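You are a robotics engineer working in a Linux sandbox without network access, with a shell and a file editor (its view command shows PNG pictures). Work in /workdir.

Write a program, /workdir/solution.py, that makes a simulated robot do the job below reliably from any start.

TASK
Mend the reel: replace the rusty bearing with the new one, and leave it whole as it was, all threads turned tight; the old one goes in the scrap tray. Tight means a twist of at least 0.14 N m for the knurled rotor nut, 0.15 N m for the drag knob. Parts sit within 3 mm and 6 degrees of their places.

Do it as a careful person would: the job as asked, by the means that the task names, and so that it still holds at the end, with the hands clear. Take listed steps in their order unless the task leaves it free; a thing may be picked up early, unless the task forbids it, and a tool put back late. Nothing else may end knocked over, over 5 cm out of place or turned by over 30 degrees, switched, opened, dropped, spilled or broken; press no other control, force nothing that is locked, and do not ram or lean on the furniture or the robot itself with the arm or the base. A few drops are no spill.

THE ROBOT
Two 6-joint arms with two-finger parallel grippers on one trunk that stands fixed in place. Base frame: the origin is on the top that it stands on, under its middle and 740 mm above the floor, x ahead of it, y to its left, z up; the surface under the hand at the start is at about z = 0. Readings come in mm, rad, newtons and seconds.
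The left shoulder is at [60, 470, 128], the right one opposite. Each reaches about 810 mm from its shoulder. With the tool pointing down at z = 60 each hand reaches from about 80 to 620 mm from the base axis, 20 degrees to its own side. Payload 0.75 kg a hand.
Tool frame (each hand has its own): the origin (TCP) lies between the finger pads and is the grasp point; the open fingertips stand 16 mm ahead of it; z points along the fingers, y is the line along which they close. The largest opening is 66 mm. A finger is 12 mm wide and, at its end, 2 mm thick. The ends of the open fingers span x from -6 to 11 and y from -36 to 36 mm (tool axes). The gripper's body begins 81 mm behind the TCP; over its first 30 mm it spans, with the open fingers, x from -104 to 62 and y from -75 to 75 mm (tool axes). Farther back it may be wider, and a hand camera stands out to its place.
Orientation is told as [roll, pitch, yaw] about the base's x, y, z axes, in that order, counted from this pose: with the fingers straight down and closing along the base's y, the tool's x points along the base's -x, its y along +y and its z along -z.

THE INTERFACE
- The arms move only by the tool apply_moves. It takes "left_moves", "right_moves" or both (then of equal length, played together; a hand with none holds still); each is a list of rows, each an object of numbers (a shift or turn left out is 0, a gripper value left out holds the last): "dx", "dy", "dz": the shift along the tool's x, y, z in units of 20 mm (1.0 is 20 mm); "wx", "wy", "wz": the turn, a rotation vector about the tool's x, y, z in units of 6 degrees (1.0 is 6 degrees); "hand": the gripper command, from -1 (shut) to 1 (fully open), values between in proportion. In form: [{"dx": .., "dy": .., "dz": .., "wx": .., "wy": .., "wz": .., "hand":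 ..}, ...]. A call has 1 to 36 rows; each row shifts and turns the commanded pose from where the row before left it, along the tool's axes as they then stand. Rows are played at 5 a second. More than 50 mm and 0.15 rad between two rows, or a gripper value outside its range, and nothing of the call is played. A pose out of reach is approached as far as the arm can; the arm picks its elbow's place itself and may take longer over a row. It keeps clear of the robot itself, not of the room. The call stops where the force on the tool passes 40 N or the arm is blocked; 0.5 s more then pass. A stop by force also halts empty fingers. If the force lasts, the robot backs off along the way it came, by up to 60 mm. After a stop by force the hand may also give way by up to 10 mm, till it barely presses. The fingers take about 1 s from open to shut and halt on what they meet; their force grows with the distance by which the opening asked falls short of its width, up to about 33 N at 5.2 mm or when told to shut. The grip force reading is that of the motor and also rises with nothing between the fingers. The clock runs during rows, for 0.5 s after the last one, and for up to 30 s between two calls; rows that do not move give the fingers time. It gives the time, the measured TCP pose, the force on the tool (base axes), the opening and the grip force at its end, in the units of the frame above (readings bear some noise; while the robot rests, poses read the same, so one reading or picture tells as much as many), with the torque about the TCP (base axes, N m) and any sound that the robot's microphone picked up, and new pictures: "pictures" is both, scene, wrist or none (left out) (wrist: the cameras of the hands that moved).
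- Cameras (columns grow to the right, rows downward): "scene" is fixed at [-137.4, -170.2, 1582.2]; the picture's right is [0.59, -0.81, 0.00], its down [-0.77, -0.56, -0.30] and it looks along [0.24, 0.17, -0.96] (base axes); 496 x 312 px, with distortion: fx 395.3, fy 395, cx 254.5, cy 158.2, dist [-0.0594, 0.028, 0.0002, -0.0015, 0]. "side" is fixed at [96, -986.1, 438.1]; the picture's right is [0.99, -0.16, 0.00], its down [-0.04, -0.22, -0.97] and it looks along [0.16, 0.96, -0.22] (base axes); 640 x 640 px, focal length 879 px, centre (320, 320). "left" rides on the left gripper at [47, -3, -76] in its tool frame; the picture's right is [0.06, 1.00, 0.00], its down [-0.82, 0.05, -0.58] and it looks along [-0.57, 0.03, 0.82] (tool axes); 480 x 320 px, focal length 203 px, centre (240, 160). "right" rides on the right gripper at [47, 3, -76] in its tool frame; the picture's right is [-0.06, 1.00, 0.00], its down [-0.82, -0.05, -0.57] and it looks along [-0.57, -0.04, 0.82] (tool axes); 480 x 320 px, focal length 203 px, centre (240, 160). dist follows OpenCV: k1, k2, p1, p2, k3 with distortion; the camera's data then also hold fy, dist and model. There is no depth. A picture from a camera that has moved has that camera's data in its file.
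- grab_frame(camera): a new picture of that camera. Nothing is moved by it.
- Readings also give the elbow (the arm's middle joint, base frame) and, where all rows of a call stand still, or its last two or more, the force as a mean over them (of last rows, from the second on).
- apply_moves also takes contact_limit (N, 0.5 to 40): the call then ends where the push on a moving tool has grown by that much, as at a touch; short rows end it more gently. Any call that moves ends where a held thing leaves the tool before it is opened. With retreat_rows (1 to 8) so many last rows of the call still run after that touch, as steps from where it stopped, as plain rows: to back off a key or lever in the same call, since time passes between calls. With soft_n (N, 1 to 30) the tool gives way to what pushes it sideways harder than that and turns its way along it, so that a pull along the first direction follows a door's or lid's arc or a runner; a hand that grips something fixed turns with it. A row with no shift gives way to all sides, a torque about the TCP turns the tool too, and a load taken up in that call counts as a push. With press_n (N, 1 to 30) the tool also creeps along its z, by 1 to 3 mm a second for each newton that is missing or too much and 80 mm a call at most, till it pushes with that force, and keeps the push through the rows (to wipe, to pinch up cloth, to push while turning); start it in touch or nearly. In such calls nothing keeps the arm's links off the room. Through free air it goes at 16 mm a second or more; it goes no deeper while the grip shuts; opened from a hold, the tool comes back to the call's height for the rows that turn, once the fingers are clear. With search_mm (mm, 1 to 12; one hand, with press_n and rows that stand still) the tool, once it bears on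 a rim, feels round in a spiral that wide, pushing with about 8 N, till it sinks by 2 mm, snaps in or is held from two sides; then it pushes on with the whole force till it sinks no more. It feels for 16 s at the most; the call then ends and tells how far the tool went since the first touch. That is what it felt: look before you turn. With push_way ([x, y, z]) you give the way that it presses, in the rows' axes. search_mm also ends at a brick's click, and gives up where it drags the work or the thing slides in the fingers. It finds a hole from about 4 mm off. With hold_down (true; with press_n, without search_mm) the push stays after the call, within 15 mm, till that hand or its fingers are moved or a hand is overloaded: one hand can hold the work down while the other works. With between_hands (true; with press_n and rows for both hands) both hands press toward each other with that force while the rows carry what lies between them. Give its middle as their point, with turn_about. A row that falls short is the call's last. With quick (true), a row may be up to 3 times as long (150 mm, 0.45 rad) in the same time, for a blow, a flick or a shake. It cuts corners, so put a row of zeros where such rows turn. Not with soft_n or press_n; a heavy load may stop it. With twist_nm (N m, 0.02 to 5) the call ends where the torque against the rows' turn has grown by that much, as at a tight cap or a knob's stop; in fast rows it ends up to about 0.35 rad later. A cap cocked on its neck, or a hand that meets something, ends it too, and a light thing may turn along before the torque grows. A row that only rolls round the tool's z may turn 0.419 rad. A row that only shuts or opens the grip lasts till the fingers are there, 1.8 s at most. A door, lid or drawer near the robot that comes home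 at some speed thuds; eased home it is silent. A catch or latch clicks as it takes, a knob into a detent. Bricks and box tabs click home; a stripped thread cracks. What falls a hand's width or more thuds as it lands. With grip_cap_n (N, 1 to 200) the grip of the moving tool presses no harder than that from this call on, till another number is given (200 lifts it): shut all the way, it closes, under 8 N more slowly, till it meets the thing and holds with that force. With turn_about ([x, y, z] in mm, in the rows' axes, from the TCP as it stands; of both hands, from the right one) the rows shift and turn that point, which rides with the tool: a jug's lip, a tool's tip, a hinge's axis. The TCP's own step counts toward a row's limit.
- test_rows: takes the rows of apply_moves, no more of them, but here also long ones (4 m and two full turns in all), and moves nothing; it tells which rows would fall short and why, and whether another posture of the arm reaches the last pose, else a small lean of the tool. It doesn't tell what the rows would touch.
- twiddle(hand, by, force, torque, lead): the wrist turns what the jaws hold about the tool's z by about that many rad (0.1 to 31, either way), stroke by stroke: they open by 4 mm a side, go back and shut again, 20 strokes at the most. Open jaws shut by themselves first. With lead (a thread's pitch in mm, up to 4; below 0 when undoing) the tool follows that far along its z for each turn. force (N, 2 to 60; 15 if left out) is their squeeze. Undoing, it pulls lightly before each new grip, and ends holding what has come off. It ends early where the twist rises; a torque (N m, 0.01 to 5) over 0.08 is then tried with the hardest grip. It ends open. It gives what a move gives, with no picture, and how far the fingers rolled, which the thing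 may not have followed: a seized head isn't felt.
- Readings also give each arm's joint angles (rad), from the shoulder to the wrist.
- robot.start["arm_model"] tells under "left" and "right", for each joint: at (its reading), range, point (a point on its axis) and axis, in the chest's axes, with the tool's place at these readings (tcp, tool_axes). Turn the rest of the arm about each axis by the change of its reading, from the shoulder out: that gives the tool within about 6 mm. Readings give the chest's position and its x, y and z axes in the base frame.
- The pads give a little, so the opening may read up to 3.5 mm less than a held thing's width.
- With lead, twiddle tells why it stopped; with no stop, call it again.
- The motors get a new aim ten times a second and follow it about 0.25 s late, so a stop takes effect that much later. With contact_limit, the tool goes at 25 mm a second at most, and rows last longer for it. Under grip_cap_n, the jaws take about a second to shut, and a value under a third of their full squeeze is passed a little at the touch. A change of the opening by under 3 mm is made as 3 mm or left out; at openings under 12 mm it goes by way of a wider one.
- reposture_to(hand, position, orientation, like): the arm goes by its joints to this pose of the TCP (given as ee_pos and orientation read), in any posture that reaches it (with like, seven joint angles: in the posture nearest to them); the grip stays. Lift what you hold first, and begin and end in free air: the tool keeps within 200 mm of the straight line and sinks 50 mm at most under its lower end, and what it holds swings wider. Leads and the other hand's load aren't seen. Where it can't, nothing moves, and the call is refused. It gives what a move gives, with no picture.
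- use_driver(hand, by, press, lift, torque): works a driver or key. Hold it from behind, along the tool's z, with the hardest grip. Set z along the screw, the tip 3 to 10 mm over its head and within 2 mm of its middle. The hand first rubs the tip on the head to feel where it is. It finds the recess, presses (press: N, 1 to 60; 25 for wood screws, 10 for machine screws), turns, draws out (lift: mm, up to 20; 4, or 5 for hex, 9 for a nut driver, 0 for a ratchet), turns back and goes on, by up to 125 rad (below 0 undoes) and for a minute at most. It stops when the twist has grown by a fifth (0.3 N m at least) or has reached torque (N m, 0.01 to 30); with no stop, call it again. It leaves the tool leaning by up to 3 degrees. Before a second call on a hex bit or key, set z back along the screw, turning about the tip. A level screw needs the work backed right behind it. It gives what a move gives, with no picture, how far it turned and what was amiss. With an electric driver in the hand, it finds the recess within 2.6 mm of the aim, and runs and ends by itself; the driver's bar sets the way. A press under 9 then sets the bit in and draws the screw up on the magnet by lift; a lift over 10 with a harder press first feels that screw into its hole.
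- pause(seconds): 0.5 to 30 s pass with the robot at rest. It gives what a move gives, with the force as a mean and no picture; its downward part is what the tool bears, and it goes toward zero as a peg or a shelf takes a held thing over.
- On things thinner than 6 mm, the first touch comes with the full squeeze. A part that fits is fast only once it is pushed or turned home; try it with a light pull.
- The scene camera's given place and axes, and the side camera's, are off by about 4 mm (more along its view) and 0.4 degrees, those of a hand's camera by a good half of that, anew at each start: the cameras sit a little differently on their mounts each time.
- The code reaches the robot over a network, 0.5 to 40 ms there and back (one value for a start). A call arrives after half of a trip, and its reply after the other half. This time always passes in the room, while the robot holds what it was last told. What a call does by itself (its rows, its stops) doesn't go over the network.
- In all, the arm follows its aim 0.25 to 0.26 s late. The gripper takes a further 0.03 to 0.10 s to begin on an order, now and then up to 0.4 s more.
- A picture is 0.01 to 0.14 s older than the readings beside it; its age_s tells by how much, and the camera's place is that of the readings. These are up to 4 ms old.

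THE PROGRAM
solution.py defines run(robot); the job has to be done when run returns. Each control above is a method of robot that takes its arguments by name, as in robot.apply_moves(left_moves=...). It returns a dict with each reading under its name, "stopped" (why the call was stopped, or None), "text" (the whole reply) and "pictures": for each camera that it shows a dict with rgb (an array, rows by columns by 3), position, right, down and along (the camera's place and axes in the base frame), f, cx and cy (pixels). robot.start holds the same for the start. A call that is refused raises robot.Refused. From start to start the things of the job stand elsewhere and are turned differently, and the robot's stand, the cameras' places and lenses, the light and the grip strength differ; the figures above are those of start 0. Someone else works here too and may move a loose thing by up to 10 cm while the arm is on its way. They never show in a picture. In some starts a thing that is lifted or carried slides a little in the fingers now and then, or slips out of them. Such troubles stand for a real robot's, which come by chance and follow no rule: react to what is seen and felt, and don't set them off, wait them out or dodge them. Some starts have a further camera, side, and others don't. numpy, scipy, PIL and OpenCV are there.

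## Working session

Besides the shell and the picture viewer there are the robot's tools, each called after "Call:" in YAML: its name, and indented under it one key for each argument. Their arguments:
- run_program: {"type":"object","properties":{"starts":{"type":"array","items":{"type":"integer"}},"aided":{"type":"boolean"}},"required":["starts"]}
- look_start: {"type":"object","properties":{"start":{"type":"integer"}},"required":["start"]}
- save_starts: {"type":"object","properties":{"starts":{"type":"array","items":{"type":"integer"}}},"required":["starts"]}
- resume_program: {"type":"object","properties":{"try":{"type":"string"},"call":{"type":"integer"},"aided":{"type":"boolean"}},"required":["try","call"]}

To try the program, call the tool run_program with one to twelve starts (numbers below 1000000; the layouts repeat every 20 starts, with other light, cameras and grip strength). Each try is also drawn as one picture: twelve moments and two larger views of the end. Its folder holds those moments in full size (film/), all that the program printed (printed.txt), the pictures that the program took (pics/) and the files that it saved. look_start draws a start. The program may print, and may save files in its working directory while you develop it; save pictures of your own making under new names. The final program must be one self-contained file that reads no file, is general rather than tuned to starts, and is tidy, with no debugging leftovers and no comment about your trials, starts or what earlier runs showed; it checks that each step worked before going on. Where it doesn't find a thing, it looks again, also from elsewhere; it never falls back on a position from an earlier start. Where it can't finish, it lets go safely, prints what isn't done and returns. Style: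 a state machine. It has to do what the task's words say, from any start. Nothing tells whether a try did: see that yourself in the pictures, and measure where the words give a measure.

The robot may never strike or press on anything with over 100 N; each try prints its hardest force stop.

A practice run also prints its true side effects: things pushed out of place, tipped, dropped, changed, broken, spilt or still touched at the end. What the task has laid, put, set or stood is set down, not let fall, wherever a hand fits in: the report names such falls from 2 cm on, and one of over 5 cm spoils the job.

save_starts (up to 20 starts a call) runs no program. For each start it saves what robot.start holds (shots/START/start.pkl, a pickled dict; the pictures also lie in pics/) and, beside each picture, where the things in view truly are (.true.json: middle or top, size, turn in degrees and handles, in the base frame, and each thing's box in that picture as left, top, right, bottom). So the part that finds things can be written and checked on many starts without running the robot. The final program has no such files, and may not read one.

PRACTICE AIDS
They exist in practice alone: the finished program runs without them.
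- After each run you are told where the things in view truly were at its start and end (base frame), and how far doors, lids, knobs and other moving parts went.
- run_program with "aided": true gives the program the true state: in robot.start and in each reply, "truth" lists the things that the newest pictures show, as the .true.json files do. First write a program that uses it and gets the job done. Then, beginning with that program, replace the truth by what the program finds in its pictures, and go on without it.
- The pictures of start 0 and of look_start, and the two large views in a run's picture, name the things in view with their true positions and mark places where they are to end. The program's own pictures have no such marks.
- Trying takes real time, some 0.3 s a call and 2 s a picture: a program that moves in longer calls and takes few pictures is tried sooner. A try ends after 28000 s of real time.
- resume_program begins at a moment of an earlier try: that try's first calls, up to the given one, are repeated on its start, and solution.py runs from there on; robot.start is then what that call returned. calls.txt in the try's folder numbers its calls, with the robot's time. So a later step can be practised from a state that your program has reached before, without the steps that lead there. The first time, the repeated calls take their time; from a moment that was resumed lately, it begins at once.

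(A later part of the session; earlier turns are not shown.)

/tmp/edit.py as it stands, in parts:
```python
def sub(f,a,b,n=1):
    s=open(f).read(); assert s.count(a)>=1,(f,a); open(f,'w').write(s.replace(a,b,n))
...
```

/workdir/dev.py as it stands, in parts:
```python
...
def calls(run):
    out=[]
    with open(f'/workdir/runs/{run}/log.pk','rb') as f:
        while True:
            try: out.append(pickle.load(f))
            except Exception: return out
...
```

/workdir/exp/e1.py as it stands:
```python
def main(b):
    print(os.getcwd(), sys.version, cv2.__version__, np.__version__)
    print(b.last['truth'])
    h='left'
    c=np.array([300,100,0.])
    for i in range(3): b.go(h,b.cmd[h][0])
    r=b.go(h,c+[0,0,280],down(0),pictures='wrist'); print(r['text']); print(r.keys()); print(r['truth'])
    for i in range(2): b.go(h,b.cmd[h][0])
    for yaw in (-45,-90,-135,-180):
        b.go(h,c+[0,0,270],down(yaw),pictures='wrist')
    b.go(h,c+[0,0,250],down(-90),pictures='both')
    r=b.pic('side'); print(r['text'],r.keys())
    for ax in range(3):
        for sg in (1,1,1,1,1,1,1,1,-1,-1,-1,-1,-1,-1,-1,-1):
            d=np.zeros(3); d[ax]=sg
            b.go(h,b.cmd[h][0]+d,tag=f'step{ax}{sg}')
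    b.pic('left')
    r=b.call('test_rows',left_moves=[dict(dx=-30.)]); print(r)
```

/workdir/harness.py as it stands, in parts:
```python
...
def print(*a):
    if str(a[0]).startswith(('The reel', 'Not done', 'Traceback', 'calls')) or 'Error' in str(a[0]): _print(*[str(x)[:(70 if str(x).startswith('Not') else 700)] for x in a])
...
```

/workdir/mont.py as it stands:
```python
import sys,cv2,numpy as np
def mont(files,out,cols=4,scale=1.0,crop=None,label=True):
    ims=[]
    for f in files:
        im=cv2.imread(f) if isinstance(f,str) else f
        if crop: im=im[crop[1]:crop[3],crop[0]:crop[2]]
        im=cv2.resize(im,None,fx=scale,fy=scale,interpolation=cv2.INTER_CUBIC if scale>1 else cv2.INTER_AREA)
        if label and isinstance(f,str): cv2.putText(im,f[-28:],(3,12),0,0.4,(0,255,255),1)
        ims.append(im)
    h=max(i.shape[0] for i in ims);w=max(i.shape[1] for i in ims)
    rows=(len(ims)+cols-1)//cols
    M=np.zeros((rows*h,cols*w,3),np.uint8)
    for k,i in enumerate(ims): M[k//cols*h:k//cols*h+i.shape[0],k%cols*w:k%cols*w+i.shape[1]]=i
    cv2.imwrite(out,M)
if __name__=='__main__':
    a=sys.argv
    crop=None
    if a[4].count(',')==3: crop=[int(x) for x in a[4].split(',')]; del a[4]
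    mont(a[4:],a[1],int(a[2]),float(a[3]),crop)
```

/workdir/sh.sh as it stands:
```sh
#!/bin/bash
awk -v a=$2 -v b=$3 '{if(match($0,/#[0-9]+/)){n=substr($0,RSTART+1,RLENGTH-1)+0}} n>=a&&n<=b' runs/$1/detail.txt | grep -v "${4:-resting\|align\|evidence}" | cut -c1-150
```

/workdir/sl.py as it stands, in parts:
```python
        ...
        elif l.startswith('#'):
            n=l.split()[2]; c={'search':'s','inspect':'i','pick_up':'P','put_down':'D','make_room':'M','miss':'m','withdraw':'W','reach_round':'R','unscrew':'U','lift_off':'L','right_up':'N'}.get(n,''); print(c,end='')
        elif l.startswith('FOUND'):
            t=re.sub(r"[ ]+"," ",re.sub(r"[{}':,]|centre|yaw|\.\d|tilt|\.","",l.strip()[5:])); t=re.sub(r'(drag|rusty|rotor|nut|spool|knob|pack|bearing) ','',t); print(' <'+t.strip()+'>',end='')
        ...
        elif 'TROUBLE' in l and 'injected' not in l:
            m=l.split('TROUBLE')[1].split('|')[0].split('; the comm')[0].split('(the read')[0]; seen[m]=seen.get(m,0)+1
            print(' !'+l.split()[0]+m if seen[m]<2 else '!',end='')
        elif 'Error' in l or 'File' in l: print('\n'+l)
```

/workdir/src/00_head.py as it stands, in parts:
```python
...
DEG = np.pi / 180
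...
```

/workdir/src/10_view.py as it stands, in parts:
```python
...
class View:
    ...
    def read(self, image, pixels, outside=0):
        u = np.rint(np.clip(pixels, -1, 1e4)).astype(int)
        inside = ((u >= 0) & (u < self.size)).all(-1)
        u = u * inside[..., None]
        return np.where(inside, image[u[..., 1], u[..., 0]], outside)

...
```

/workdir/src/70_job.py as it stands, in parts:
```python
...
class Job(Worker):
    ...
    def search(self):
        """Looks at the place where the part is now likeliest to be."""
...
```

```bash
cd /workdir && python sl.py 027
```

```text
== 027_start40 rotor nut 
  #225 z94:msi <[346 175 18 ] 0 true [344 185 18] 50 0 n 232>PDP OK
  #277 z110:msss {[[ 75, 160], 1.02,[210, 152], 0.54,[172, 678], 0.32,[405, 118], 0.3,[2}si <[ 71 159 17] 180 true [68 169 18] 38 180 n 299>PDmsi <[219 273 12] 83 true [216 282 13] 139 82 n 334>PDP OK
  #381 z170:msi <[308 296 13] 91 true [305 306 14] 143 90 n 391>PDP OK
  #438 z203:mssi <[222 143 17] 180 true [220 152 18] -142 180 n 451>PMPDPDmsi <[233 291 13] 81 true [230 301 13] -15 82 n 517>PDP OK
  #564 z211:msssi <[120 87 12] 89 true [116 97 14] 161 90 n 580>PDP OK
  #627 z145:msi <[225 316 13] 91 true [222 326 14] 37 90 n 634>PDP OK
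  #681 z212:msi <[267 183 13] 84 true [265 193 13] 7 84 n 691>PMPDPM !#721 no hand gets at the rotor nut msss {[[148, 115], 1.61,[440, 225], 0.51,[275, 190], 0.43,[ 90, 622], 0.38,[}ssssi <[267 183 13] 84 true [265 193 13] 7 84 n 751>PM!msi <[267 183 14] 83 true [265 193 13] 7 84 n 757>PM!msi <[267 184 13] 84 true [265 193 13] 7 84 n 763>PM!msi <[267 184 14] 84 true [265 193 13] 7 84 n 769> <at last [265 193 13] 7 84 n 769>W
== 027_start41 rotor 
  #285 z79:msi <[ 99 -13 29] 1 true [96 -29 30] -108 0 n 292>PDP OK
  #349 z213:msss {[[-22,-142], 0.99,[-20,-102], 0.82,[315, 200], 0.66,[-20,-182], 0.46,[}si <[ -25 -137 28] 0 true [-41 -140 30] -178 0 n 374>PD !#401 there is no room on the table for the rotor D!D!D!D!D!D!D!D!D!D!D!D!D!D!D!D!D!D!D!D!D!D!D!D!D!D!D!D!D!D!D!D!D!D!D!D!D!D!D!D!D!D!D!D!D!D!D!D!D!D!D!D!D!D!D!D!D! <at last [-40 -142 70] -180 2 n 401>WD!! <at last [-40 -142 70] -180 2 n 401>WD!! <at last [-40 -142 70] -180 2 n 401>WD!! <at last [-40 -142 70] -180 2 n 401>WD!!
== 027_start42 drag knob 
  #82 z211:msisississis {[[ 262,-352], 1.12,[ 142,-560], 0.13,[ 295,-390], 0.11]
}si <[ 254 -348 14] 128 true [250 -340 13] -113 128 n 130>PDmsi <[382 -88 20] 19 true [383 -78 14] -129 0 n 165>PDP OK
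  #217 z96:msissi <[159 188 14 ] 128 true [156 196 13] -35 128 n 233>PDmsi <[218 331 13] 128 true [215 340 13] 143 128 n 269>PD !#299 the drag knob finds no clear ground D!D!DP OK
  #366 z211:msisississi <[ 81 167 14] 128 true [77 175 13] -99 128 n 391>PDmsi <[274 427 20] 20 true [276 435 14] -168 0 n 423>PDP OK
  #472 z102:msissi <[115 202 14] 128 true [111 210 13] -42 128 n 489>PDmsi <[275 444 19] 20 true [277 453 14] -15 0 n 522>PDP OK
  #574 z214:msissi <[161 128 18] 92 true [157 136 20] 17 90 n 590>PDmsi <[265 471 15 ] 128 true [263 480 13] 154 128 n 623>PDmssi <[272 425 14] 0 true [270 434 14] 163 0 n 664>P OK
  #683 z212:msss {[[335, 678], 1.18,[132, 678], 0.21,[ 85, 678], 0.17,[ 438,-560], 0.16,}si <[330 680 16] 128 true [328 690 13] 95 128 n 708>PDmsi <[282 472 15] 128 true [280 482 13] 174 128 n 745>PDmsi <[273 439 19] 20 true [275 448 14] 172 0 n 781>PD !#819 the left arm was stopped in row 4 (left hand): the force on the tool passed its limit at 41 N  !#821 the left arm was stopped in row 5 (left hand): the force on the tool passed its limit at 41 N P OK
  #845 z212:msisississis {[[132, 678], 0.26,[ 65, 645], 0.16,[ 435,-560], 0.16,[385, 118], 0.14,}sssississississsisssissssiss <at last [108 313 -726] -21 0 n 945>W
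== 027_start43 rotor 
  #299 z72:msisi <[ 43 106 39] 61 true [49 94 28] -33 61 n 312>PN !#315 the left arm did not get through PN !#318 the left arm has no clear way PN!PN !#324 the left arm was stopped in row 2 (left hand): the force on the tool passed its limit at 62 N PN! !#328 the left arm was stopped in row 2 (left hand): the force on the tool passed its limit at 48 N PN!PN! !#335 the left arm was stopped in row 2 (left hand): the force on the tool passed its limit at 44 N PN !#338 the left arm was stopped in row 3 (left hand): the force on the tool passed its limit at 40 N  <at last [49 94 28] -33 61 n 312>W! <at last [49 94 28] -33 61 n 312>W! <at last [49 94 28] -33 61 n 312>W! <at last [49 94 28] -33 61 n 312>W! <at last [49 94 28] -33 61 n 312>W! <at last [49 94 28] -33 61 n 312>W! <at last [49 94 28] -33 61 n 312>W! <at last [49 94 28] -33 61 n 312>W! <at last [49 94 28] -33 61 n 312>W! <at last [49 94 28] -33 61 n 312>W! <at last [49 94 28] -33 61 n 312>W! <at last [49 94 28] -33 61 n 312>W! <at last [49 94 28] -33 61 n 312>W! <at last [49 94 28] -33 61 n 312>W! <at last [49 94 28] -33 61 n 312>W! <at last [49 94 28] -33 61 n 312>W! <at last [49 94 28] -33 61 n 312>W! <at last [49 94 28] -33 61 n 312>W! <at last [49 94 28] -33 61 n 312>W! <at last [49 94 28] -33 61 n 312>W! <at last [49 94 28] -33 61 n 312>W! <at last [49 94 28] -33 61 n 312>W! <at last [49 94 28] -33 61 n 312>W! <at last [49 94 28] -33 61 n 312>W! <at last [49 94 28] -33 61 n 312>W! <at last [49 94 28] -33 61 n 312>W! <at last [49 94 28] -33 61 n 312>W! <at last [49 94 28] -33 61 n 312>W! <at last [49 94 28] -33 61 n 312>W! <at last [49 94 28] -33 61 n 312>W! <at last [49 94 28] -33 61 n 312>W! <at last [49 94 28] -33 61 n 312>W! <at last [49 94 28] -33 61 n 312>W! <at last [49 94 28] -33 61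 n 312>W! <at last [49 94 28] -33 61 n 312>W! <at last [49 94 28] -33 61 n 312>W! <at last [49 94 28] -33 61 n 312>W! <at last [49 94 28] -33 61 n 312>W! <at last [49 94 28] -33 61 n 312>W! <at last [49 94 28] -33 61 n 312>W! <at last [49 94 28] -33 61 n 312>W! <at last [49 94 28] -33 61 n 312>W! <at last [49 94 28] -33 61 n 312>W! <at last [49 94 28] -33 61 n 312>W! <at last [49 94 28] -33 61 n 312>W! <at last [49 94 28] -33 61 n 312>W! <at last [49 94 28] -33 61 n 312>W! <at last [49 94 28] -33 61 n 312>W! <at last [49 94 28] -33 61 n 312>W! <at last [49 94 28] -33 61 n 312>W! <at last [49 94 28] -33 61 n 312>W! <at last [49 94 28] -33 61 n 312>W! <at last [49 94 28] -33 61 n 312>W!
== 027_start45 rotor nut 
  #221 z212:m <on shaft [252 93 125 ]>RU !#240 the left arm was stopped in row 5 (left hand): the held thing left the tool <on shaft [252 93 125 ]>RUL OK
  #278 z211:m <on shaft [252 93 125 ]>RUL OK
  #321 z108:msi <[240 299 14] 90 true [238 305 14] -129 90 n 332>PDmsi <[255 519 13 ] 87 true [254 524 14] -176 90 n 367>PDP !#437 the fingers did not close on the rotor nut P !#440 the left arm was stopped in row 4 (left hand): the force on the tool passed its limit at 58 N P !#443 the left arm was stopped in row 4 (left hand): the force on the tool passed its limit at 54 N P !#446 the left arm was stopped in row 3 (left hand): the force on the tool passed its limit at 46 N P !#449 the left arm was stopped in row 3 (left hand): the force on the tool passed its limit at 57 N P !#452 the left arm was stopped in row 2 (left hand): the force on the tool passed its limit at 56 N  <at last [84 146 18] 15 0 n 404>W !#456 the left arm has no clear way  <at last [84 146 18] 15 0 n 404>W! <at last [84 146 18] 15 0 n 404>W! <at last [84 146 18] 15 0 n 404>W! <at last [84 146 18]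 15 0 n 404>W !#473 the left arm did not get through  <at last [84 146 18] 15 0 n 404>W! <at last [84 146 18] 15 0 n 404>W !#481 the left arm was stopped in row 3 (left hand): the force on the tool passed its limit at 64 N  <at last [84 146 18] 15 0 n 404>W !#484 the left arm was stopped in row 3 (left hand): the force on the tool passed its limit at 50 N  <at last [84 146 18] 15 0 n 404>W !#487 the left arm was stopped in row 3 (left hand): the force on the tool passed its limit at 40 N  <at last [84 146 18] 15 0 n 404>W !#490 the left arm was stopped in row 3 (left hand): the force on the tool passed its limit at 55 N  <at last [84 146 18] 15 0 n 404>W !#493 the left arm was stopped in row 3 (left hand): the force on the tool passed its limit at 60 N  <at last [84 146 18] 15 0 n 404>W! <at last [84 146 18] 15 0 n 404>W! <at last [84 146 18] 15 0 n 404>W! <at last [84 146 18] 15 0 n 404>W !#505 the left arm was stopped in row 3 (left hand): the force on the tool passed its limit at 51 N  <at last [84 146 18] 15 0 n 404>W !#508 the left arm was stopped in row 3 (left hand): the force on the tool passed its limit at 68 N  <at last [84 146 18] 15 0 n 404>W !#511 the left arm was stopped in row 2 (left hand): the force on the tool passed its limit at 45 N  <at last [84 146 18] 15 0 n 404>W!! <at last [84 146 18] 15 0 n 404>W! <at last [84 146 18] 15 0 n 404>W! <at last [84 146 18] 15 0 n 404>W! <at last [84 146 18] 15 0 n 404>W! <at last [84 146 18] 15 0 n 404>W! <at last [84 146 18] 15 0 n 404>W! <at last [84 146 18] 15 0 n 404>W! <at last [84 146 18] 15 0 n 404>W! <at last [84 146 18] 15 0 n 404>W! <at last [84 146 18] 15 0 n 404>W! <at last [84 146 18] 15 0 n 404>W! <at last [84 146 18] 15 0 n 404>W! <at last [84 146 18] 15 0 n 404>W! <at last [84 146 18] 15 0 n 404>W! <at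 last [84 146 18] 15 0 n 404>W! <at last [84 146 18] 15 0 n 404>W! <at last [84 146 18] 15 0 n 404>W! <at last [84 146 18] 15 0 n 404>W! <at last [84 146 18] 15 0 n 404>W! <at last [84 146 18] 15 0 n 404>W! <at last [84 146 18] 15 0 n 404>W! <at last [84 146 18] 15 0 n 404>W! <at last [84 146 18] 15 0 n 404>W! <at last [84 146 18] 15 0 n 404>W! <at last [84 146 18] 15 0 n 404>W! <at last [84 146 18] 15 0 n 404>W !#623 the left arm was stopped in row 7 (left hand): the arm was blocked <at last [84 146 18] 15 0 n 404>W! <at last [84 146 18] 15 0 n 404>W! <at last [84 146 18] 15 0 n 404>W! <at last [84 146 18] 15 0 n 404>W! <at last [84 146 18] 15 0 n 404>W! <at last [84 146 18] 15 0 n 404>W! <at last [84 146 18] 15 0 n 404>W! <at last [84 146 18] 15 0 n 404>W! <at last [84 146 18] 15 0 n 404>W!
== 027_start46 rotor 
  #279 z213:msssis {[[-52, 258], 1.07,[-12, 260], 0.74,[282, 252], 0.56,[ 25, 275], 0.27,[}si <[-35 262 30] 0 true [-38 255 30] -78 0 n 307>P OK
  #326 z211:msisssis {[[285, 258], 0.54,[155, 142], 0.27,[255, 230], 0.18,[165, 70], 0.14,[4}sisisssisissssssisssisssss <at last [250 182 97] -38 26 n 416>W
== 027_start47 rotor 
  #291 z209:msssi <[-91 138 29] 0 true [-91 151 30] 86 0 n 310>P OK
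  #329 z80:msssi <[ 58 187 30] 0 true [58 168 30] -88 0 n 348>P OK
  #367 z183:mssi <[89 57 31 ] 1 true [92 36 30] -79 0 n 383>PM !#383 no hand gets at the rotor msi <[89 57 31] 1 true [92 36 30] -79 0 n 392>PM!msi <[89 57 30] 1 true [92 36 30] -79 0 n 401>P !#414 the fingers do not get round the rotor PM!msss {[[100, 60], 1.17,[ 80, 152], 0.86,[62, 45], 0.67,[320, 185], 0.46,[140}ssssssssssssssss <at last [92 36 30] -79 0 n 485>W
== 027_start48 rotor 
  #271 z212:msssisis {[[-40, 172], 1.02,[-8, 148], 0.86,[-45, 132], 0.31,[-2, 188], 0.24,[44}si <[-29 162 30] 0 true [-38 146 30] -129 0 n 303>P OK
  #320 z100:mssi <[182 118 30] 0 true [172 106 30] -139 0 n 333>PDP OK
  #382 z146:mssissi <[ 96 306 22] 117 true [91 300 36] -152 118 n 398>PNmsi <[119 315 19] 119 true [115 308 36] -150 118 n 413>PNmsi <[149 327 19 ] 119 true [147 319 36] -129 118 n 430>PNmsi <[172 354 23 ] 116 true [168 347 36] -131 118 n 446>PNM !#446 no hand gets at the rotor msi <[173 353 20] 118 true [168 347 36] -131 118 n 452>PNM!msi <[173 354 19] 119 true [168 347 36] -131 118 n 458> <at last [168 347 36] -131 118 n 458>W
== 027_start49 drag knob 
  #86 z211:msisississ {[[ 20, 272], 0.78,[ 40, 620], 0.17,[ 90, 578], 0.16,[178, 572], 0.16,[}si <[ 21 270 14] 0 true [18 262 14] 171 0 n 120>P OK
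  #139 z212:msi <[321 216 16] 127 true [321 206 13] -98 128 n 149>PDmsi <[257 300 13] 0 true [256 292 14] -39 0 n 187>P OK
  #206 z199:msisisss {[[415,-5], 0.76,[ 40, 620], 0.18,[ 90, 578], 0.16,[178, 575], 0.16,[44}si <[418 -5 20] 94 true [415 -15 20] -44 90 n 241>PDPmsi <[142 83 13] 0 true [140 75 14] 144 0 n 294>P OK
  #317 z212:msisisssis {[[ 40, 620], 0.18,[ 90, 578], 0.16,[178, 578], 0.16,[455, 508], 0.12,[}sssississsssssisisssss <at last [-509 -154 -726] 55 0 n 407>W
== 027_start53 rotor 
  #278 z93:msi <[196 75 30] 0 true [189 66 30] -101 0 n 285>PMPDPM !#317 no hand gets at the rotor msi <[196 76 30] 0 true [189 66 30] -101 0 n 323>PM!msi <[196 76 30] 1 true [189 66 30] -101 0 n 329>PM!mssissisi <[196 76 30] 0 true [189 66 30] -101 0 n 347>PM!msssis {[[198, 78], 1.05,[232, 58], 0.39,[198, 38], 0.23,[195, 602], 0.21,[158}sssssssisisssisssssss <at last [189 66 30] -101 0 n 433>W
== 027_start54 drag knob 
  #89 z167:msi <[237 262 13] 128 true [237 266 13] -18 128 n 99>PDmsi <[258 316 15] 128 true [259 319 13] -24 128 n 132>PDmsi <[284 359 19] 20 true [289 360 14] -34 0 n 167>PD !#187 the drag knob finds no clear ground DP OK
  #224 z213:msisss {[[495,-18], 1.28,[122, 678], 0.4,[ 48, 610], 0.16,[ 58, 650], 0.16,[48}si <[493 -19 15] 130 true [493 -19 13] 45 128 n 252>PDmsi <[265 328 15] 128 true [265 331 13] -29 128 n 290>PDmsi <[276 355 15 ] 0 true [277 360 14] -36 0 n 329>P OK
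  #349 z213:msissisiss {[[122, 678], 0.29,[315, 102], 0.21,[262, 550], 0.15,[ 58, 648], 0.13]
}ssisssssssississssss <at last [296 123 22] 89 0 n 434>W
== 027_start56 spool 
  #153 z212:msississ {[[210, 160], 0.94,[370, 225], 0.63,[332, 240], 0.49,[338, 200], 0.31,[}si <[332 230 24] 179 true [343 225 23] -38 180 n 187>PDmsi <[142 232 24] 87 true [149 229 28] 114 90 n 224>PDP OK
  #274 z211:msississ {[[ 108,-332], 0.96,[210, 160], 0.95,[ 88,-298], 0.4,[ 72,-352], 0.26,[}sssi <[ 73 -325 30] 90 true [83 -332 29] -77 90 n 328>PDmsi <[ 174 -150 25 ] 90 true [183 -157 28] -103 90 n 366>PDP OK
  #418 z145:msississi <[ 86 137 23] 91 true [94 133 29] 159 90 n 440>PDP OK
  #491 z164:msi <[282 265 24] 179 true [293 261 23] -125 180 n 502>PDmsi <[131 244 20] 90 true [142 244 28] -66 90 n 546>PDP OK
  #598 z204:msisss {[[212, 152], 0.89,[215, 248], 0.63,[200, 210], 0.29,[195, 282], 0.19,[}ssi <[184 236 26] 90 true [194 232 29] -154 90 n 633>PDP OK
  #684 z209:msisssisis {[[212, 152], 0.95,[ 40, 312], 0.85,[ 10, 285], 0.49,[ 20, 348], 0.34,[}si <[ 9 308 27] 87 true [17 305 29] 114 90 n 723>PDP !#771 the fingers do not get round the spool P OK
  #795 z212:msisssisis {[[208, 160], 1.0,[330, 148], 0.97,[380, 228], 0.58,[342, 242], 0.46,[3}si <[341 232 24] 179 true [352 228 23] -96 180 n 829>PDmsi <[129 248 21] 90 true [140 248 29] -66 90 n 875>PDP OK
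  #929 z212:msisss {[[330, 148], 1.04,[208, 160], 1.0,[290, 575], 0.11,[335, 90], 0.11,[26}sssississssssssissssis <at last [-6174 -2051 -711] -160 90 n 1010>W
```

```bash
cd /workdir && python - <<'E'
s=open('sl.py').read()
s=s.replace("        elif l.startswith('FOUND'):","        elif l.startswith('FOUND at last') and seen.get('last'): pass\n        elif l.startswith('FOUND'):\n            seen['last']='at last' in l")
s=s.replace("'withdraw':'W',","'withdraw':'' if seen.get('last') else 'W',").replace("m=l.split('TROUBLE')[1]","m=re.sub(r'in row \\d+ \\(\\w+ hand\\): the force on the tool passed its limit at (\\d)\\d',r'\\1x',l).split('TROUBLE')[1]").replace("else '!',end='')","else '!' if seen[m]<5 else '',end='')")
open('sl.py','w').write(s)
E
./sh.sh 027_start43 312 330 'sup' | cut -c1-220; ./sh.sh 027_start45 398 446 'align' | cut -c1-220; cat tr.py | head -20
```

```text
  evidence 11.4 [ 43.5 106.1  39.3] far 153
FOUND rotor [ 43.5 106.1  39.3] tilt 61 true {'centre': [49.0, 94.0, 28.0], 'yaw': -33.0, 'tilt': 61, 'n': 312}
#312 t=476 pick_up rotor
#312 t=476 right_up rotor
  #315 TROUBLE the left arm did not get through | st [-162.4   -4.4   89. ] [76.5 -0.5] F [-0.7 -1.9  1.3] Tz 0.01 w 66.0 0.0
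#315 t=484 recover rotor
#317 t=486 pick_up rotor
#317 t=486 right_up rotor
  #318 TROUBLE the left arm has no clear way | st [-158.7   -1.    72.8] [83.7  0.1] F [-0.2 -1.4  1. ] Tz 0.02 w 0.0 0.0
#318 t=491 recover rotor
#320 t=499 pick_up rotor
#320 t=499 right_up rotor
  #321 TROUBLE the left arm has no clear way | st [-154.1   10.2   54.9] [85.8  2.9] F [-0.4 -0.4  6.6] Tz -0.01 w 28.8 8.5
#321 t=502 recover rotor
#323 t=508 pick_up rotor
#323 t=508 right_up rotor
  #324 STOP stopped in row 2 (left hand): the force on the tool passed its limit at 62 N (the readings 
  #324 TROUBLE the left arm was stopped in row 2 (left hand): the force on the tool passed its limit at 62 N (the readings are from after the stop); t
#324 t=510 recover rotor
#326 t=511 pick_up rotor
#326 t=511 right_up rotor
  #327 TROUBLE the left arm has no clear way | st [-164.7   -3.    35.2] [84.2 -3.4] F [-1.1 -0.7  5.4] Tz 0.02 w 21.9 8.2
#327 t=516 recover rotor
  #328 STOP stopped in row 2 (left hand): the force on the tool passed its limit at 48 N (the readings 
  #328 TROUBLE the left arm was stopped in row 2 (left hand): the force on the tool passed its limit at 48 N (the readings are from after the stop); t
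#328 t=520 recover rotor
#330 t=523 pick_up rotor
#330 t=523 right_up rotor
  #398 sight rotor nut sup 0.80 n 55 [ 1.1 -0.5 -0.8] [-0.  -0.2  0. ] at [ 86.7 138.4  -0.8] tilt 0
#398 t=578 pick_up rotor nut
  grasp left [ 86.6 138.4  38.2] [1. 0.] gap 17.4
  #401 sight rotor nut sup 0.67 n 43 [-0.7  0.8  1.7] [-0. -0. -0.] at [ 86.  139.2   0.9] tilt 0
  #404 sight rotor nut sup 0.83 n 57 [0.8 0.3 1.7] [-0.  -0.1 -0. ] at [ 86.8 139.6   2.6] tilt 0
  #426 creep False | st [-143.2   65.4   46. ] [-136.7  -31.9] F [-0.6 -5.  -0.5] Tz 0.02 w 43.2 0.1
  #437 TROUBLE the fingers did not close on the rotor nut | st [-143.    37.6   41.7] [-279.    -8.3] F [0.3 0.7 1.5] Tz 0.0 w 0.0 24.7
#437 t=744 recover rotor nut
#439 t=746 pick_up rotor nut
  grasp left [ 86.6 139.6  41.6] [-44.   0.] gap 16.4
  #440 STOP stopped in row 4 (left hand): the force on the tool passed its limit at 58 N (the readings 
  #440 TROUBLE the left arm was stopped in row 4 (left hand): the force on the tool passed its limit at 58 N (the readings are from after the stop); t
#440 t=747 recover rotor nut
#442 t=750 pick_up rotor nut
  grasp left [ 86.6 139.6  41.6] [-89.   0.] gap 16.7
  #443 STOP stopped in row 4 (left hand): the force on the tool passed its limit at 54 N (the readings 
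  #443 TROUBLE the left arm was stopped in row 4 (left hand): the force on the tool passed its limit at 54 N (the readings are from after the stop); t
#443 t=752 recover rotor nut
#445 t=754 pick_up rotor nut
  grasp left [ 86.6 139.6  41.6] [46.  0.] gap 12.0
  #446 STOP stopped in row 3 (left hand): the force on the tool passed its limit at 46 N (the readings 
  #446 TROUBLE the left arm was stopped in row 3 (left hand): the force on the tool passed its limit at 46 N (the readings are from after the stop); t
#446 t=756 recover rotor nut
from dev import *
run=sys.argv[1]; a0,a1=int(sys.argv[2]),int(sys.argv[3]); job=ck(run,a1); off=job.bench.reel.p*[1,1,0]
for n,name,k,r in calls(run):
    if a0<=n<=a1 and name=='apply_moves':
        a=[a for a in job.arms if a.side+'_moves' in k][0]; a.readings=r; s=a.station; rows=k[a.side+'_moves']
        d=np.sum([[x.get(q,0) for q in ('dx','dy','dz','wx','wy','wz')] for x in rows],0)*[20,20,20,6,6,6]
        np.set_printoptions(precision=1)
        print(n,a.side[0],len(rows),'cmd',d,'st',s[:3]-off,s[3:]/DEG,'F',np.array(a.value('ft_force')),'Tz',a.value('ft_torque')[2],'w',a.width,a.value('finger_force'),(r['stopped'] or '')[:60])
```

View /workdir/runs/027_start43/film.png

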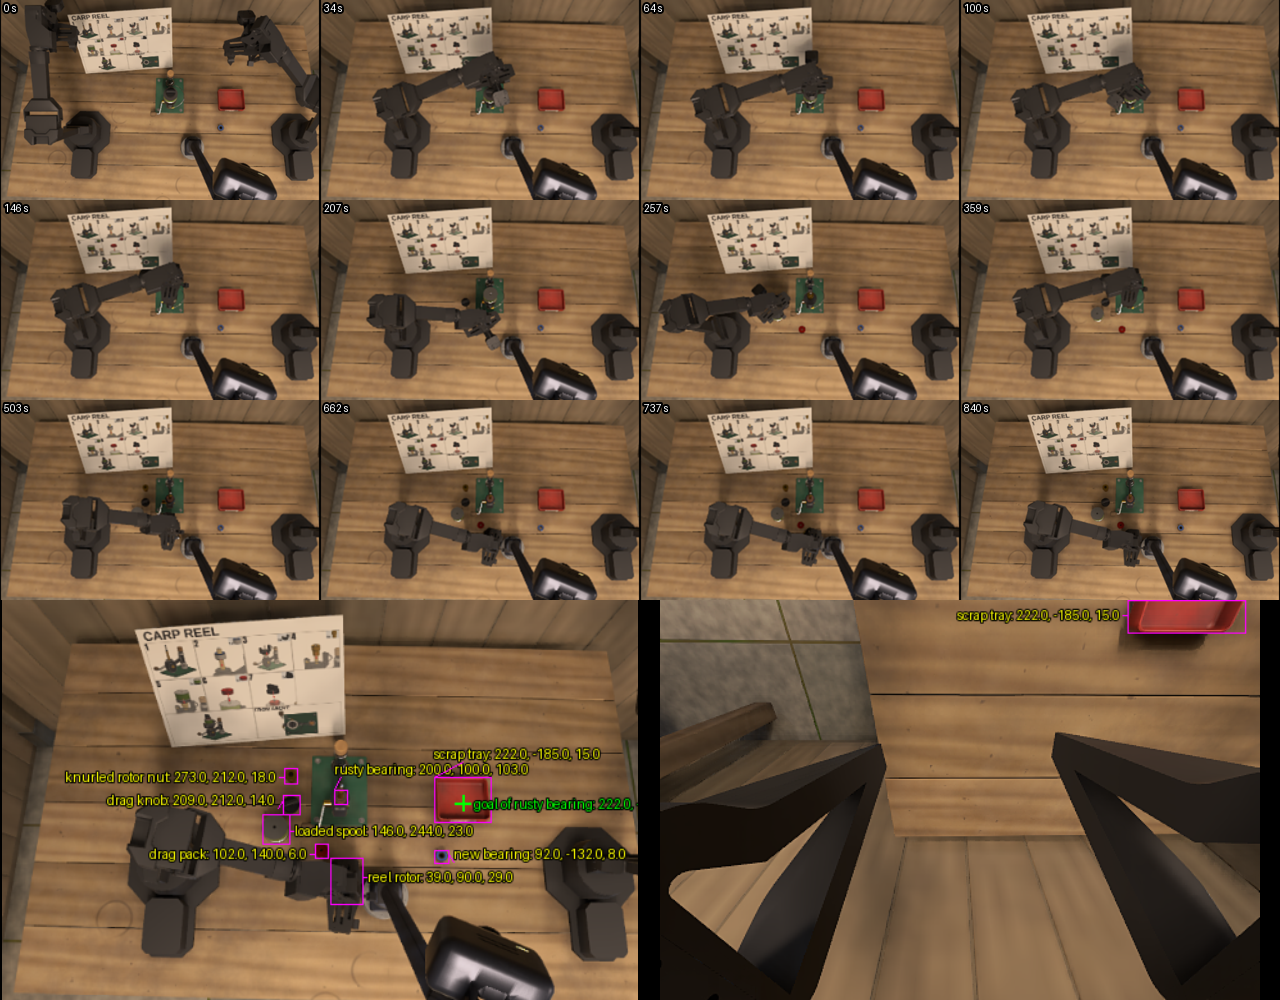

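```bash
cd /workdir && python tr.py 027_start43 311 324 | cut -c1-200; python tr.py 027_start45 404 414 | cut -c1-200; python - <<'E'
from dev import *
for run,ns in (('027_start43',(312,313,314,315,316,317)),('027_start45',range(404,412))):
  for n,name,k,r in calls(run):
    if n in ns: print(n,r['left_joint angles'],r['left_ee_pos'],r['t'],[l[:300] for l in r['text'].split('\n') if not l.startswith(('left','right','chest','t:','taken','truth'))])
E
```

```text
311 l 25 cmd [ 2.  -2.  -4.9  0.6 -1.3 -9.2] st [-161.8   -2.    89. ] [-2.9  0.2] F [ 0.6  0.6 -1.7] Tz 0.02 w 66.0 0.1 
312 l 1 cmd [0. 0. 0. 0. 0. 0.] st [-161.9   -2.2   89.2] [-2.9  0.2] F [1.2 1.2 0.2] Tz 0.07 w 66.0 0.0 
313 l 12 cmd [ -0.7   1.7   5.3  -1.1   1.  -90.6] st [-163.1   -4.5   89.2] [81.8 -0.3] F [-0.1 -2.7  1. ] Tz -0.03 w 66.0 0.0 
314 l 36 cmd [  2.2  -9.  -37.3   1.1   1.5  83.7] st [-162.7   -4.6   89.1] [82.2 -0.3] F [-0.6 -2.1  0.4] Tz -0.01 w 66.0 0.1 
315 l 3 cmd [-0.3  0.1 -1.  -0.  -0.   6.2] st [-162.4   -4.4   89. ] [76.5 -0.5] F [-0.7 -1.9  1.3] Tz 0.01 w 66.0 0.0 
316 l 22 cmd [   3.6    5.7   38.7   -1.4    2.8 -169.4] st [-160.9   -5.4   89. ] [82.9 -0.5] F [ 0.4 -2.4  1.7] Tz 0.0 w 66.0 0.0 
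317 l 1 cmd [  3.8  -0.9 -19.7   1.9   1.4  -6.4] st [-160.2   -5.3   88.9] [83.  -0.5] F [-0.7 -2.3  1. ] Tz 0.02 w 66.0 0.0 
318 l 2 cmd [-3.8 -1.3 19.7 -2.3 -1.3 -0.1] st [-158.7   -1.    72.8] [83.7  0.1] F [-0.2 -1.4  1. ] Tz 0.02 w 0.0 0.0 
319 l 2 cmd [-5.3 -1.7 16.2 -2.3 -0.6 -0.7] st [-156.     1.8   58.6] [84.4  0.6] F [0.2 0.  0.6] Tz 0.02 w 66.0 0.0 
320 l 6 cmd [  0.7  -1.3 -26.8   4.6   0.8  -0.6] st [-153.4    7.    69.3] [85.   2.3] F [-1.1  0.5 -2.8] Tz -0.01 w 66.0 0.0 
321 l 2 cmd [-9.5 -2.7 30.2 -3.1 -2.9 -0.6] st [-154.1   10.2   54.9] [85.8  2.9] F [-0.4 -0.4  6.6] Tz -0.01 w 28.8 8.5 
322 l 2 cmd [-3.2  0.2 14.9 -2.4 -0.6 -0.7] st [-160.6    7.4   54.4] [86.4  1.6] F [-5.1  2.1 30. ] Tz 0.07 w 64.2 0.1 
323 l 6 cmd [  6.5   9.  -44.5   5.4   2.6  -0.1] st [-160.3    7.5   52.9] [86.3  1.6] F [-0.8 -0.6  5.9] Tz 0.03 w 65.4 0.0 
324 l 2 cmd [-4.1 -1.1 46.7 -4.9 -1.3 -0.4] st [-160.2    0.4   53.1] [86.8 -1. ] F [ 0.1 -1.9  7.9] Tz -0.04 w 64.8 0.1 stopped in row 2 (left hand): the force on the tool passed i
404 l 1 cmd [0. 0. 0. 0. 0. 0.] st [-152.4   58.1   63.4] [-136.8  -31.7] F [-1.  -3.8 -1.4] Tz 0.0 w 43.2 0.0 
405 l 36 cmd [  1.4   0.2   1.4  -2.4 -10.9  14.4] st [-152.9   58.2   63.7] [-147.7  -34.1] F [-0.9 -1.1 -0.3] Tz 0.02 w 43.2 0.2 
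406 l 4 cmd [  1.2  -1.6  -0.3   0.3  -2.8 -12.5] st [-153.1   56.8   63.9] [-136.9  -32. ] F [-0.1 -4.9 -0.2] Tz 0.02 w 43.2 0.1 
407 l 36 cmd [  1.3  -0.8   2.6  -2.4 -11.1  14.5] st [-152.6   57.1   64. ] [-147.6  -34. ] F [-0.6 -1.3 -1.7] Tz 0.01 w 43.2 0.1 
408 l 4 cmd [  1.2  -1.5  -0.3   0.3  -2.8 -12.5] st [-153.5   56.6   64.6] [-136.9  -31.8] F [-0.8 -4.8 -0.5] Tz -0.02 w 43.2 0.1 
409 l 36 cmd [  1.3  -0.7   2.7  -2.4 -11.   14.5] st [-152.1   58.7   64.2] [-147.6  -34.1] F [-1.   0.9 -1.2] Tz -0.02 w 43.2 0.1 
410 l 4 cmd [  1.2  -1.5  -0.3   0.3  -2.8 -12.5] st [-153.3   56.7   64.2] [-136.8  -31.7] F [-0.7 -5.8 -0.9] Tz -0.03 w 43.2 0.0 
411 l 36 cmd [  1.3  -0.8   2.7  -2.4 -10.9  14.4] st [-153.1   58.8   64.3] [-147.8  -34. ] F [-0.5  0.7 -0.3] Tz -0.01 w 43.2 0.0 
412 l 4 cmd [  1.2  -1.5  -0.3   0.3  -2.8 -12.5] st [-153.6   57.    63.8] [-137.   -31.6] F [-1.3 -4.  -1.1] Tz -0.01 w 43.2 0.0 
413 l 36 cmd [  1.3  -0.7   2.7  -2.3 -10.9  14.4] st [-152.3   59.7   63.3] [-147.7  -34.1] F [-0.4  0.3 -1.4] Tz -0.03 w 43.2 0.1 
414 l 4 cmd [  1.1  -1.5  -0.3   0.3  -2.8 -12.5] st [-154.1   57.2   63.4] [-137.1  -31.8] F [-0.6 -4.  -0.5] Tz -0.02 w 43.2 0.0 
312 [1.653, 0.154, 0.0, 1.85, -0.017, 1.119, 1.6] [31.9, 89.7, 89.9] 475.9 []
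313 [1.642, 0.152, 0.0, 1.852, 0.012, 1.101, 3.056] [30.8, 87.5, 89.9] 482.2 []
314 [1.637, 0.152, 0.0, 1.854, 0.017, 1.101, 3.056] [31.3, 87.4, 89.8] 483.0 []
315 [1.637, 0.152, 0.0, 1.854, 0.017, 1.101, 2.957] [31.6, 87.6, 89.7] 484.1 []
316 [1.627, 0.152, 0.0, 1.854, 0.028, 1.096, 3.054] [33.2, 86.6, 89.7] 485.0 []
317 [1.625, 0.152, 0.0, 1.855, 0.028, 1.096, 3.054] [33.9, 86.7, 89.6] 485.8 []
404 [1.681, 0.283, 0.0, 1.876, -0.379, 1.428, -0.62] [98.4, 151.7, 64.3] 591.9 []
405 [1.702, 0.307, 0.0, 1.861, -0.41, 1.464, -0.817] [97.8, 151.6, 64.6] 599.9 []
406 [1.682, 0.288, 0.0, 1.869, -0.379, 1.435, -0.62] [97.7, 150.4, 64.8] 601.2 []
407 [1.7, 0.309, 0.0, 1.857, -0.407, 1.464, -0.817] [98.1, 150.5, 64.9] 609.0 []
408 [1.682, 0.286, 0.0, 1.868, -0.377, 1.435, -0.62] [97.3, 150.2, 65.5] 610.4 []
409 [1.698, 0.305, 0.0, 1.862, -0.407, 1.463, -0.819] [98.6, 152.1, 65.1] 618.3 []
410 [1.682, 0.284, 0.0, 1.869, -0.377, 1.431, -0.62] [97.5, 150.3, 65.1] 619.7 []
411 [1.702, 0.302, 0.0, 1.864, -0.408, 1.461, -0.817] [97.6, 152.2, 65.2] 627.5 []
```

```bash
cd /workdir && python - <<'E'
from dev import *
for run,ns in (('027_start43',(313,314,316)),('027_start45',(399,400,405))):
  for n,name,k,r in calls(run):
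    if n in ns:
        print(n,r['t'],r['stopped'],[x for x in r if not x.startswith(('left','right'))],r['text'][:330].replace('\n',' | ')); print([l for l in r['text'].split('\n') if ':' not in l[:25]])
        rows=k['left_moves']; print(np.array([[x.get(q,0) for q in ('dx','dy','dz','wx','wy','wz')] for x in rows])[:14:1]*[20,20,20,6,6,6] if n in (313,314,399) else '')
E
python tr.py 027_start45 396 403 | cut -c1-200; python tr.py 027_start43 305 311 | cut -c1-200
```

```text
313 482.2 None ['stopped', 'text', 't', 'chest position', 'chest axes', 'truth', 'pictures'] t: 482.2 | left_ee_pos: [30.8, 87.5, 89.9] | left_orientation: [0.007, 0.036, 1.42] | left_ft_force: [-0.1, -2.7, 1.0] | left_ft_torque: [0.12, -0.03, -0.03] | left_width: 66.0 | left_finger_force: 0.0 | left_joint angles: [1.642, 0.152, 0.0, 1.852, 0.012, 1.101, 3.056] | left_elbow: [53.0, 366.1, 415.8] | left hand out of reach, approached as fa
['left hand out of reach, approached as far as the arm can: row 11 (row 11: joint 6 at its end (1 is at the shoulder); short by 1.0 mm and 0.087 rad)', "left joints allow a turn about the tool's z of: [3.142, 0.0]"]
[[ 0.07  0.18  0.48 -0.1   0.09 -8.24]
 [ 0.04  0.18  0.48 -0.1   0.09 -8.24]
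 [ 0.02  0.19  0.48 -0.1   0.09 -8.24]
 [-0.01  0.19  0.48 -0.1   0.09 -8.24]
 [-0.04  0.18  0.49 -0.1   0.09 -8.24]
 [-0.07  0.17  0.49 -0.1   0.09 -8.24]
 [-0.09  0.16  0.49 -0.1   0.09 -8.24]
 [-0.11  0.15  0.49 -0.1   0.09 -8.24]
 [-0.13  0.13  0.49 -0.1   0.09 -8.24]
 [-0.15  0.11  0.49 -0.1   0.09 -8.24]
 [-0.17  0.08  0.49 -0.1   0.09 -8.24]
 [ 0.    0.    0.    0.    0.    0.  ]]
314 483.0 None ['stopped', 'text', 't', 'chest position', 'chest axes', 'truth', 'pictures'] t: 483.0 | left_ee_pos: [31.3, 87.4, 89.8] | left_orientation: [0.012, 0.036, 1.428] | left_ft_force: [-0.6, -2.1, 0.4] | left_ft_torque: [0.05, -0.04, -0.01] | left_width: 66.0 | left_finger_force: 0.1 | left_joint angles: [1.637, 0.152, 0.0, 1.854, 0.017, 1.101, 3.056] | left_elbow: [53.0, 366.1, 415.8] | left hand out of reach, approached as f
['left hand out of reach, approached as far as the arm can: row 1 (row 1: joint 6 at its end (1 is at the shoulder); short by 1.0 mm and 0.122 rad)', "left joints allow a turn about the tool's z of: [3.142, 0.0]"]
[[ 0.17 -0.34 -1.06  0.13  0.13 -7.79]
 [ 0.21 -0.32 -1.05  0.13  0.13 -7.79]
 [ 0.26 -0.29 -1.05  0.13  0.13 -7.79]
 [ 0.3  -0.25 -1.05  0.13  0.13 -7.79]
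 [ 0.33 -0.21 -1.05  0.13  0.13 -7.79]
 [ 0.36 -0.17 -1.05  0.13  0.13 -7.79]
 [ 0.38 -0.12 -1.05  0.13  0.13 -7.79]
 [ 0.4  -0.07 -1.05  0.13  0.13 -7.79]
 [ 0.4  -0.02 -1.05  0.13  0.13 -7.79]
 [ 0.4   0.04 -1.05  0.13  0.13 -7.79]
 [ 1.98 -0.53 -1.04  0.1   0.49  6.23]
 [-0.49 -2.37 -1.03  0.   -0.02  5.89]
 [ 0.19 -0.22 -1.03 -0.03 -0.01  6.23]
 [ 0.16 -0.24 -1.03 -0.02 -0.01  6.23]]
316 485.0 None ['stopped', 'text', 't', 'chest position', 'chest axes', 'truth', 'pictures'] t: 485.0 | left_ee_pos: [33.2, 86.6, 89.7] | left_orientation: [0.023, 0.04, 1.44] | left_ft_force: [0.4, -2.4, 1.7] | left_ft_torque: [0.11, -0.04, 0.0] | left_width: 66.0 | left_finger_force: 0.0 | left_joint angles: [1.627, 0.152, 0.0, 1.854, 0.028, 1.096, 3.054] | left_elbow: [54.0, 366.1, 415.8] | left hand out of reach, approached as far as
['left hand out of reach, approached as far as the arm can: row 2 (row 2: joint 6 at its end (1 is at the shoulder); short by 2.0 mm and 0.14 rad)', "left joints allow a turn about the tool's z of: [3.316, 0.0]"]

399 579.0 None ['stopped', 'text', 't', 'chest position', 'chest axes', 'truth', 'pictures'] t: 579.0 | left_ee_pos: [74.9, 138.8, 105.7] | left_orientation: [-0.002, 0.718, 3.096] | left_ft_force: [-1.1, -2.2, -1.0] | left_ft_torque: [0.06, -0.03, 0.02] | left_width: 43.2 | left_finger_force: 0.1 | left_joint angles: [1.915, 0.117, 0.0, 2.03, -0.707, 1.321, -0.976] | left_elbow: [27.9, 380.9, 419.0] | right_ee_pos: [313.8, -470.4, 330.0
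["left joints allow a turn about the tool's z of: [2.094, -4.014]"]
[[-4.11 -1.34  4.43  0.47  0.37  0.68]
 [ 0.    0.    0.    0.    0.    0.  ]]
400 581.2 None ['stopped', 'text', 't', 'chest position', 'chest axes', 'truth', 'pictures'] t: 581.2 | left_ee_pos: [80.1, 139.1, 104.2] | left_orientation: [0.012, 0.548, -2.435] | left_ft_force: [1.3, 4.2, -0.3] | left_ft_torque: [-0.14, 0.0, -0.08] | left_width: 43.2 | left_finger_force: 0.1 | left_joint angles: [1.723, 0.246, 0.0, 1.773, -0.358, 1.55, -0.63] | left_elbow: [39.9, 341.1, 404.9] | left hand out of reach, approached as 
["left hand out of reach, approached as far as the arm can: row 8 (row 8: the arm would meet the robot's body; short by 0.0 mm and 0.105 rad)", "left joints allow a turn about the tool's z of: [2.443, 0.0]"]

405 599.9 None ['stopped', 'text', 't', 'chest position', 'chest axes', 'truth', 'pictures'] t: 599.9 | left_ee_pos: [97.8, 151.6, 64.6] | left_orientation: [-0.15, 0.602, -2.711] | left_ft_force: [-0.9, -1.1, -0.3] | left_ft_torque: [0.1, -0.06, 0.02] | left_width: 43.2 | left_finger_force: 0.2 | left_joint angles: [1.702, 0.307, 0.0, 1.861, -0.41, 1.464, -0.817] | left_elbow: [40.9, 324.0, 396.1] | right_ee_pos: [313.8, -470.4, 330.0] | 
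["left joints allow a turn about the tool's z of: [2.094, -3.84]"]

396 l 6 cmd [ 21.2   3.  -23.6  -0.4  -0.2  -0.7] st [-172.5   44.9   63.1] [-180.5  -40.6] F [-0.3 -0.2 -2.2] Tz -0.06 w 43.2 0.1 
397 l 4 cmd [ 26.7  -1.9 -30.1   0.4  -0.5  -0.5] st [-173.4   46.6  102.4] [-179.9  -40. ] F [ 0.3 -0.1 -3.6] Tz -0.09 w 43.2 0.1 
398 l 1 cmd [0. 0. 0. 0. 0. 0.] st [-173.5   46.5  102.7] [-179.9  -40. ] F [ 0.3  0.4 -3.3] Tz -0.07 w 43.2 0.1 
399 l 2 cmd [-4.1 -1.3  4.4  0.5  0.4  0.7] st [-173.4   46.5  103.2] [-179.8  -40. ] F [-1.1 -2.2 -1. ] Tz 0.02 w 43.2 0.1 
400 l 31 cmd [   7.1    3.5    2.3   59.6  -41.7 -166.9] st [-170.7   45.3  103.1] [-137.2  -30.8] F [ 1.3  4.2 -0.3] Tz -0.08 w 43.2 0.1 
401 l 1 cmd [0. 0. 0. 0. 0. 0.] st [-170.8   45.1  103.2] [-137.2  -30.8] F [ 0.5  4.7 -0.2] Tz -0.08 w 43.2 0.0 
402 l 36 cmd [ -4.4  -3.7  37.1  -2.  -10.8  14.4] st [-153.1   58.3   71.1] [-147.8  -33.6] F [ 0.4 -0.2  0.3] Tz 0.0 w 43.2 0.0 
403 l 4 cmd [ -0.1  -0.2   3.5   0.3  -2.7 -12.5] st [-152.5   57.9   63.4] [-137.   -31.8] F [-1.4 -3.9 -0.1] Tz 0.01 w 43.2 0.1 
305 l 19 cmd [-29.7 -19.4  31.9  -1.8  -1.1  93. ] st [-163.6   -4.5   90.8] [-93.4  -0.1] F [ 0.3 -0.4  2.1] Tz 0.01 w 66.0 0.2 
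306 l 1 cmd [0. 0. 0. 0. 0. 0.] st [-163.6   -4.4   90.5] [-93.4  -0.1] F [-0.8 -0.1  2.2] Tz 0.01 w 66.0 0.1 
307 l 2 cmd [-2.6 -0.7 -9.6  0.1 -1.2 -0.1] st [-163.4   -3.2   89.4] [-93.4  -0.5] F [-0.2  1.7 -1.5] Tz 0.02 w 66.0 0.1 
308 l 18 cmd [  0.3  -2.6  -4.   -0.6  -0.7 100.3] st [-163.5   -3.4   89.6] [-102.9   -0.4] F [-0.4  1.3 -1.3] Tz 0.02 w 66.0 0.0 
309 l 1 cmd [0. 0. 0. 0. 0. 0.] st [-163.5   -3.5   89.8] [-102.9   -0.4] F [-0.1 -0.4 -1.7] Tz 0.03 w 66.0 0.1 
310 l 12 cmd [  1.2   1.2   4.6   1.    0.7 -90.5] st [-164.5   -4.6   87.4] [-12.9  -1.2] F [ 0.7 -0.9  0.3] Tz -0.02 w 66.0 0.1 
311 l 25 cmd [ 2.  -2.  -4.9  0.6 -1.3 -9.2] st [-162.9   -1.9   88.8] [-2.9  0.2] F [ 0.6  0.6 -1.7] Tz 0.02 w 66.0 0.1 
```

```bash
cd /workdir && cat > s1.py <<'E'
from dev import *
import re,collections
out=[]
for d in sorted(glob.glob('runs/02[2-7]_*')):
    run=d.split('/')[-1]; ev=[]
    for n,name,k,r in calls(run):
        m=re.search(r'(left|right) hand out of reach[^\n]*',r['text'])
        if m:
            s=m.group(1); why=re.search(r'\(row \d+: ([^;]*); short by ([\d.]+) mm and ([\d.]+)',m.group(0))
            ev.append((n,s,why.groups() if why else m.group(0),r[s+'_ee_pos'],r[s+'_orientation'],len(k.get(s+'_moves',[])),re.search(r'row (\d+)',m.group(0)).group(1)))
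    out+=[(run,*e) for e in ev]
    if ev: print(run,len(ev),[(e[0],e[1][0],e[2][0][-12:],e[2][1:],np.round(e[3]).astype(int).tolist(),(np.array(e[4])/DEG).round().astype(int).tolist(),e[6]+'/%d'%e[5]) for e in ev[:2]])
pickle.dump(out,open('/tmp/short.pk','wb'))
print(collections.Counter(e[3][0] for e in out))
E
timeout 550 python s1.py
```

```text
025_start42 2 [(194, 'l', "robot's body", ('6.0', '0.0'), [-77, 344, 61], [-1, -43, -1], '1/1'), (271, 'l', "robot's body", ('3.0', '0.0'), [-62, 362, 84], [-3, -39, 150], '3/4')]
025_start49 2 [(424, 'l', "robot's body", ('4.0', '0.0'), [149, 238, 50], [1, 33, 84], '1/1'), (425, 'l', "robot's body", ('4.0', '0.0'), [149, 238, 49], [1, 33, 84], '1/1')]
025_start54 2 [(485, 'l', "robot's body", ('5.0', '0.0'), [194, 324, 43], [-4, 39, 63], '1/1'), (500, 'l', "robot's body", ('5.0', '0.0'), [191, 320, 42], [3, -39, -117], '1/1')]
025_start56 22 [(179, 'l', "robot's body", ('0.0', '0.105'), [-172, 396, 92], [1, -2, 167], '7/19'), (182, 'l', "robot's body", ('0.0', '0.122'), [-168, 393, 92], [-2, 1, -77], '8/16')]Traceback (most recent call last):
  File "/workdir/s1.py", line 6, in <module>
    for n,name,k,r in calls(run):
                      ~~~~~^^^^^
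  File "/workdir/dev.py", line 33, in calls
    with open(f'/workdir/runs/{run}/log.pk','rb') as f:
         ~~~~^^^^^^^^^^^^^^^^^^^^^^^^^^^^^^^^^^^^
FileNotFoundError: [Errno 2] No such file or directory: '/workdir/runs/026_start0/log.pk'
```

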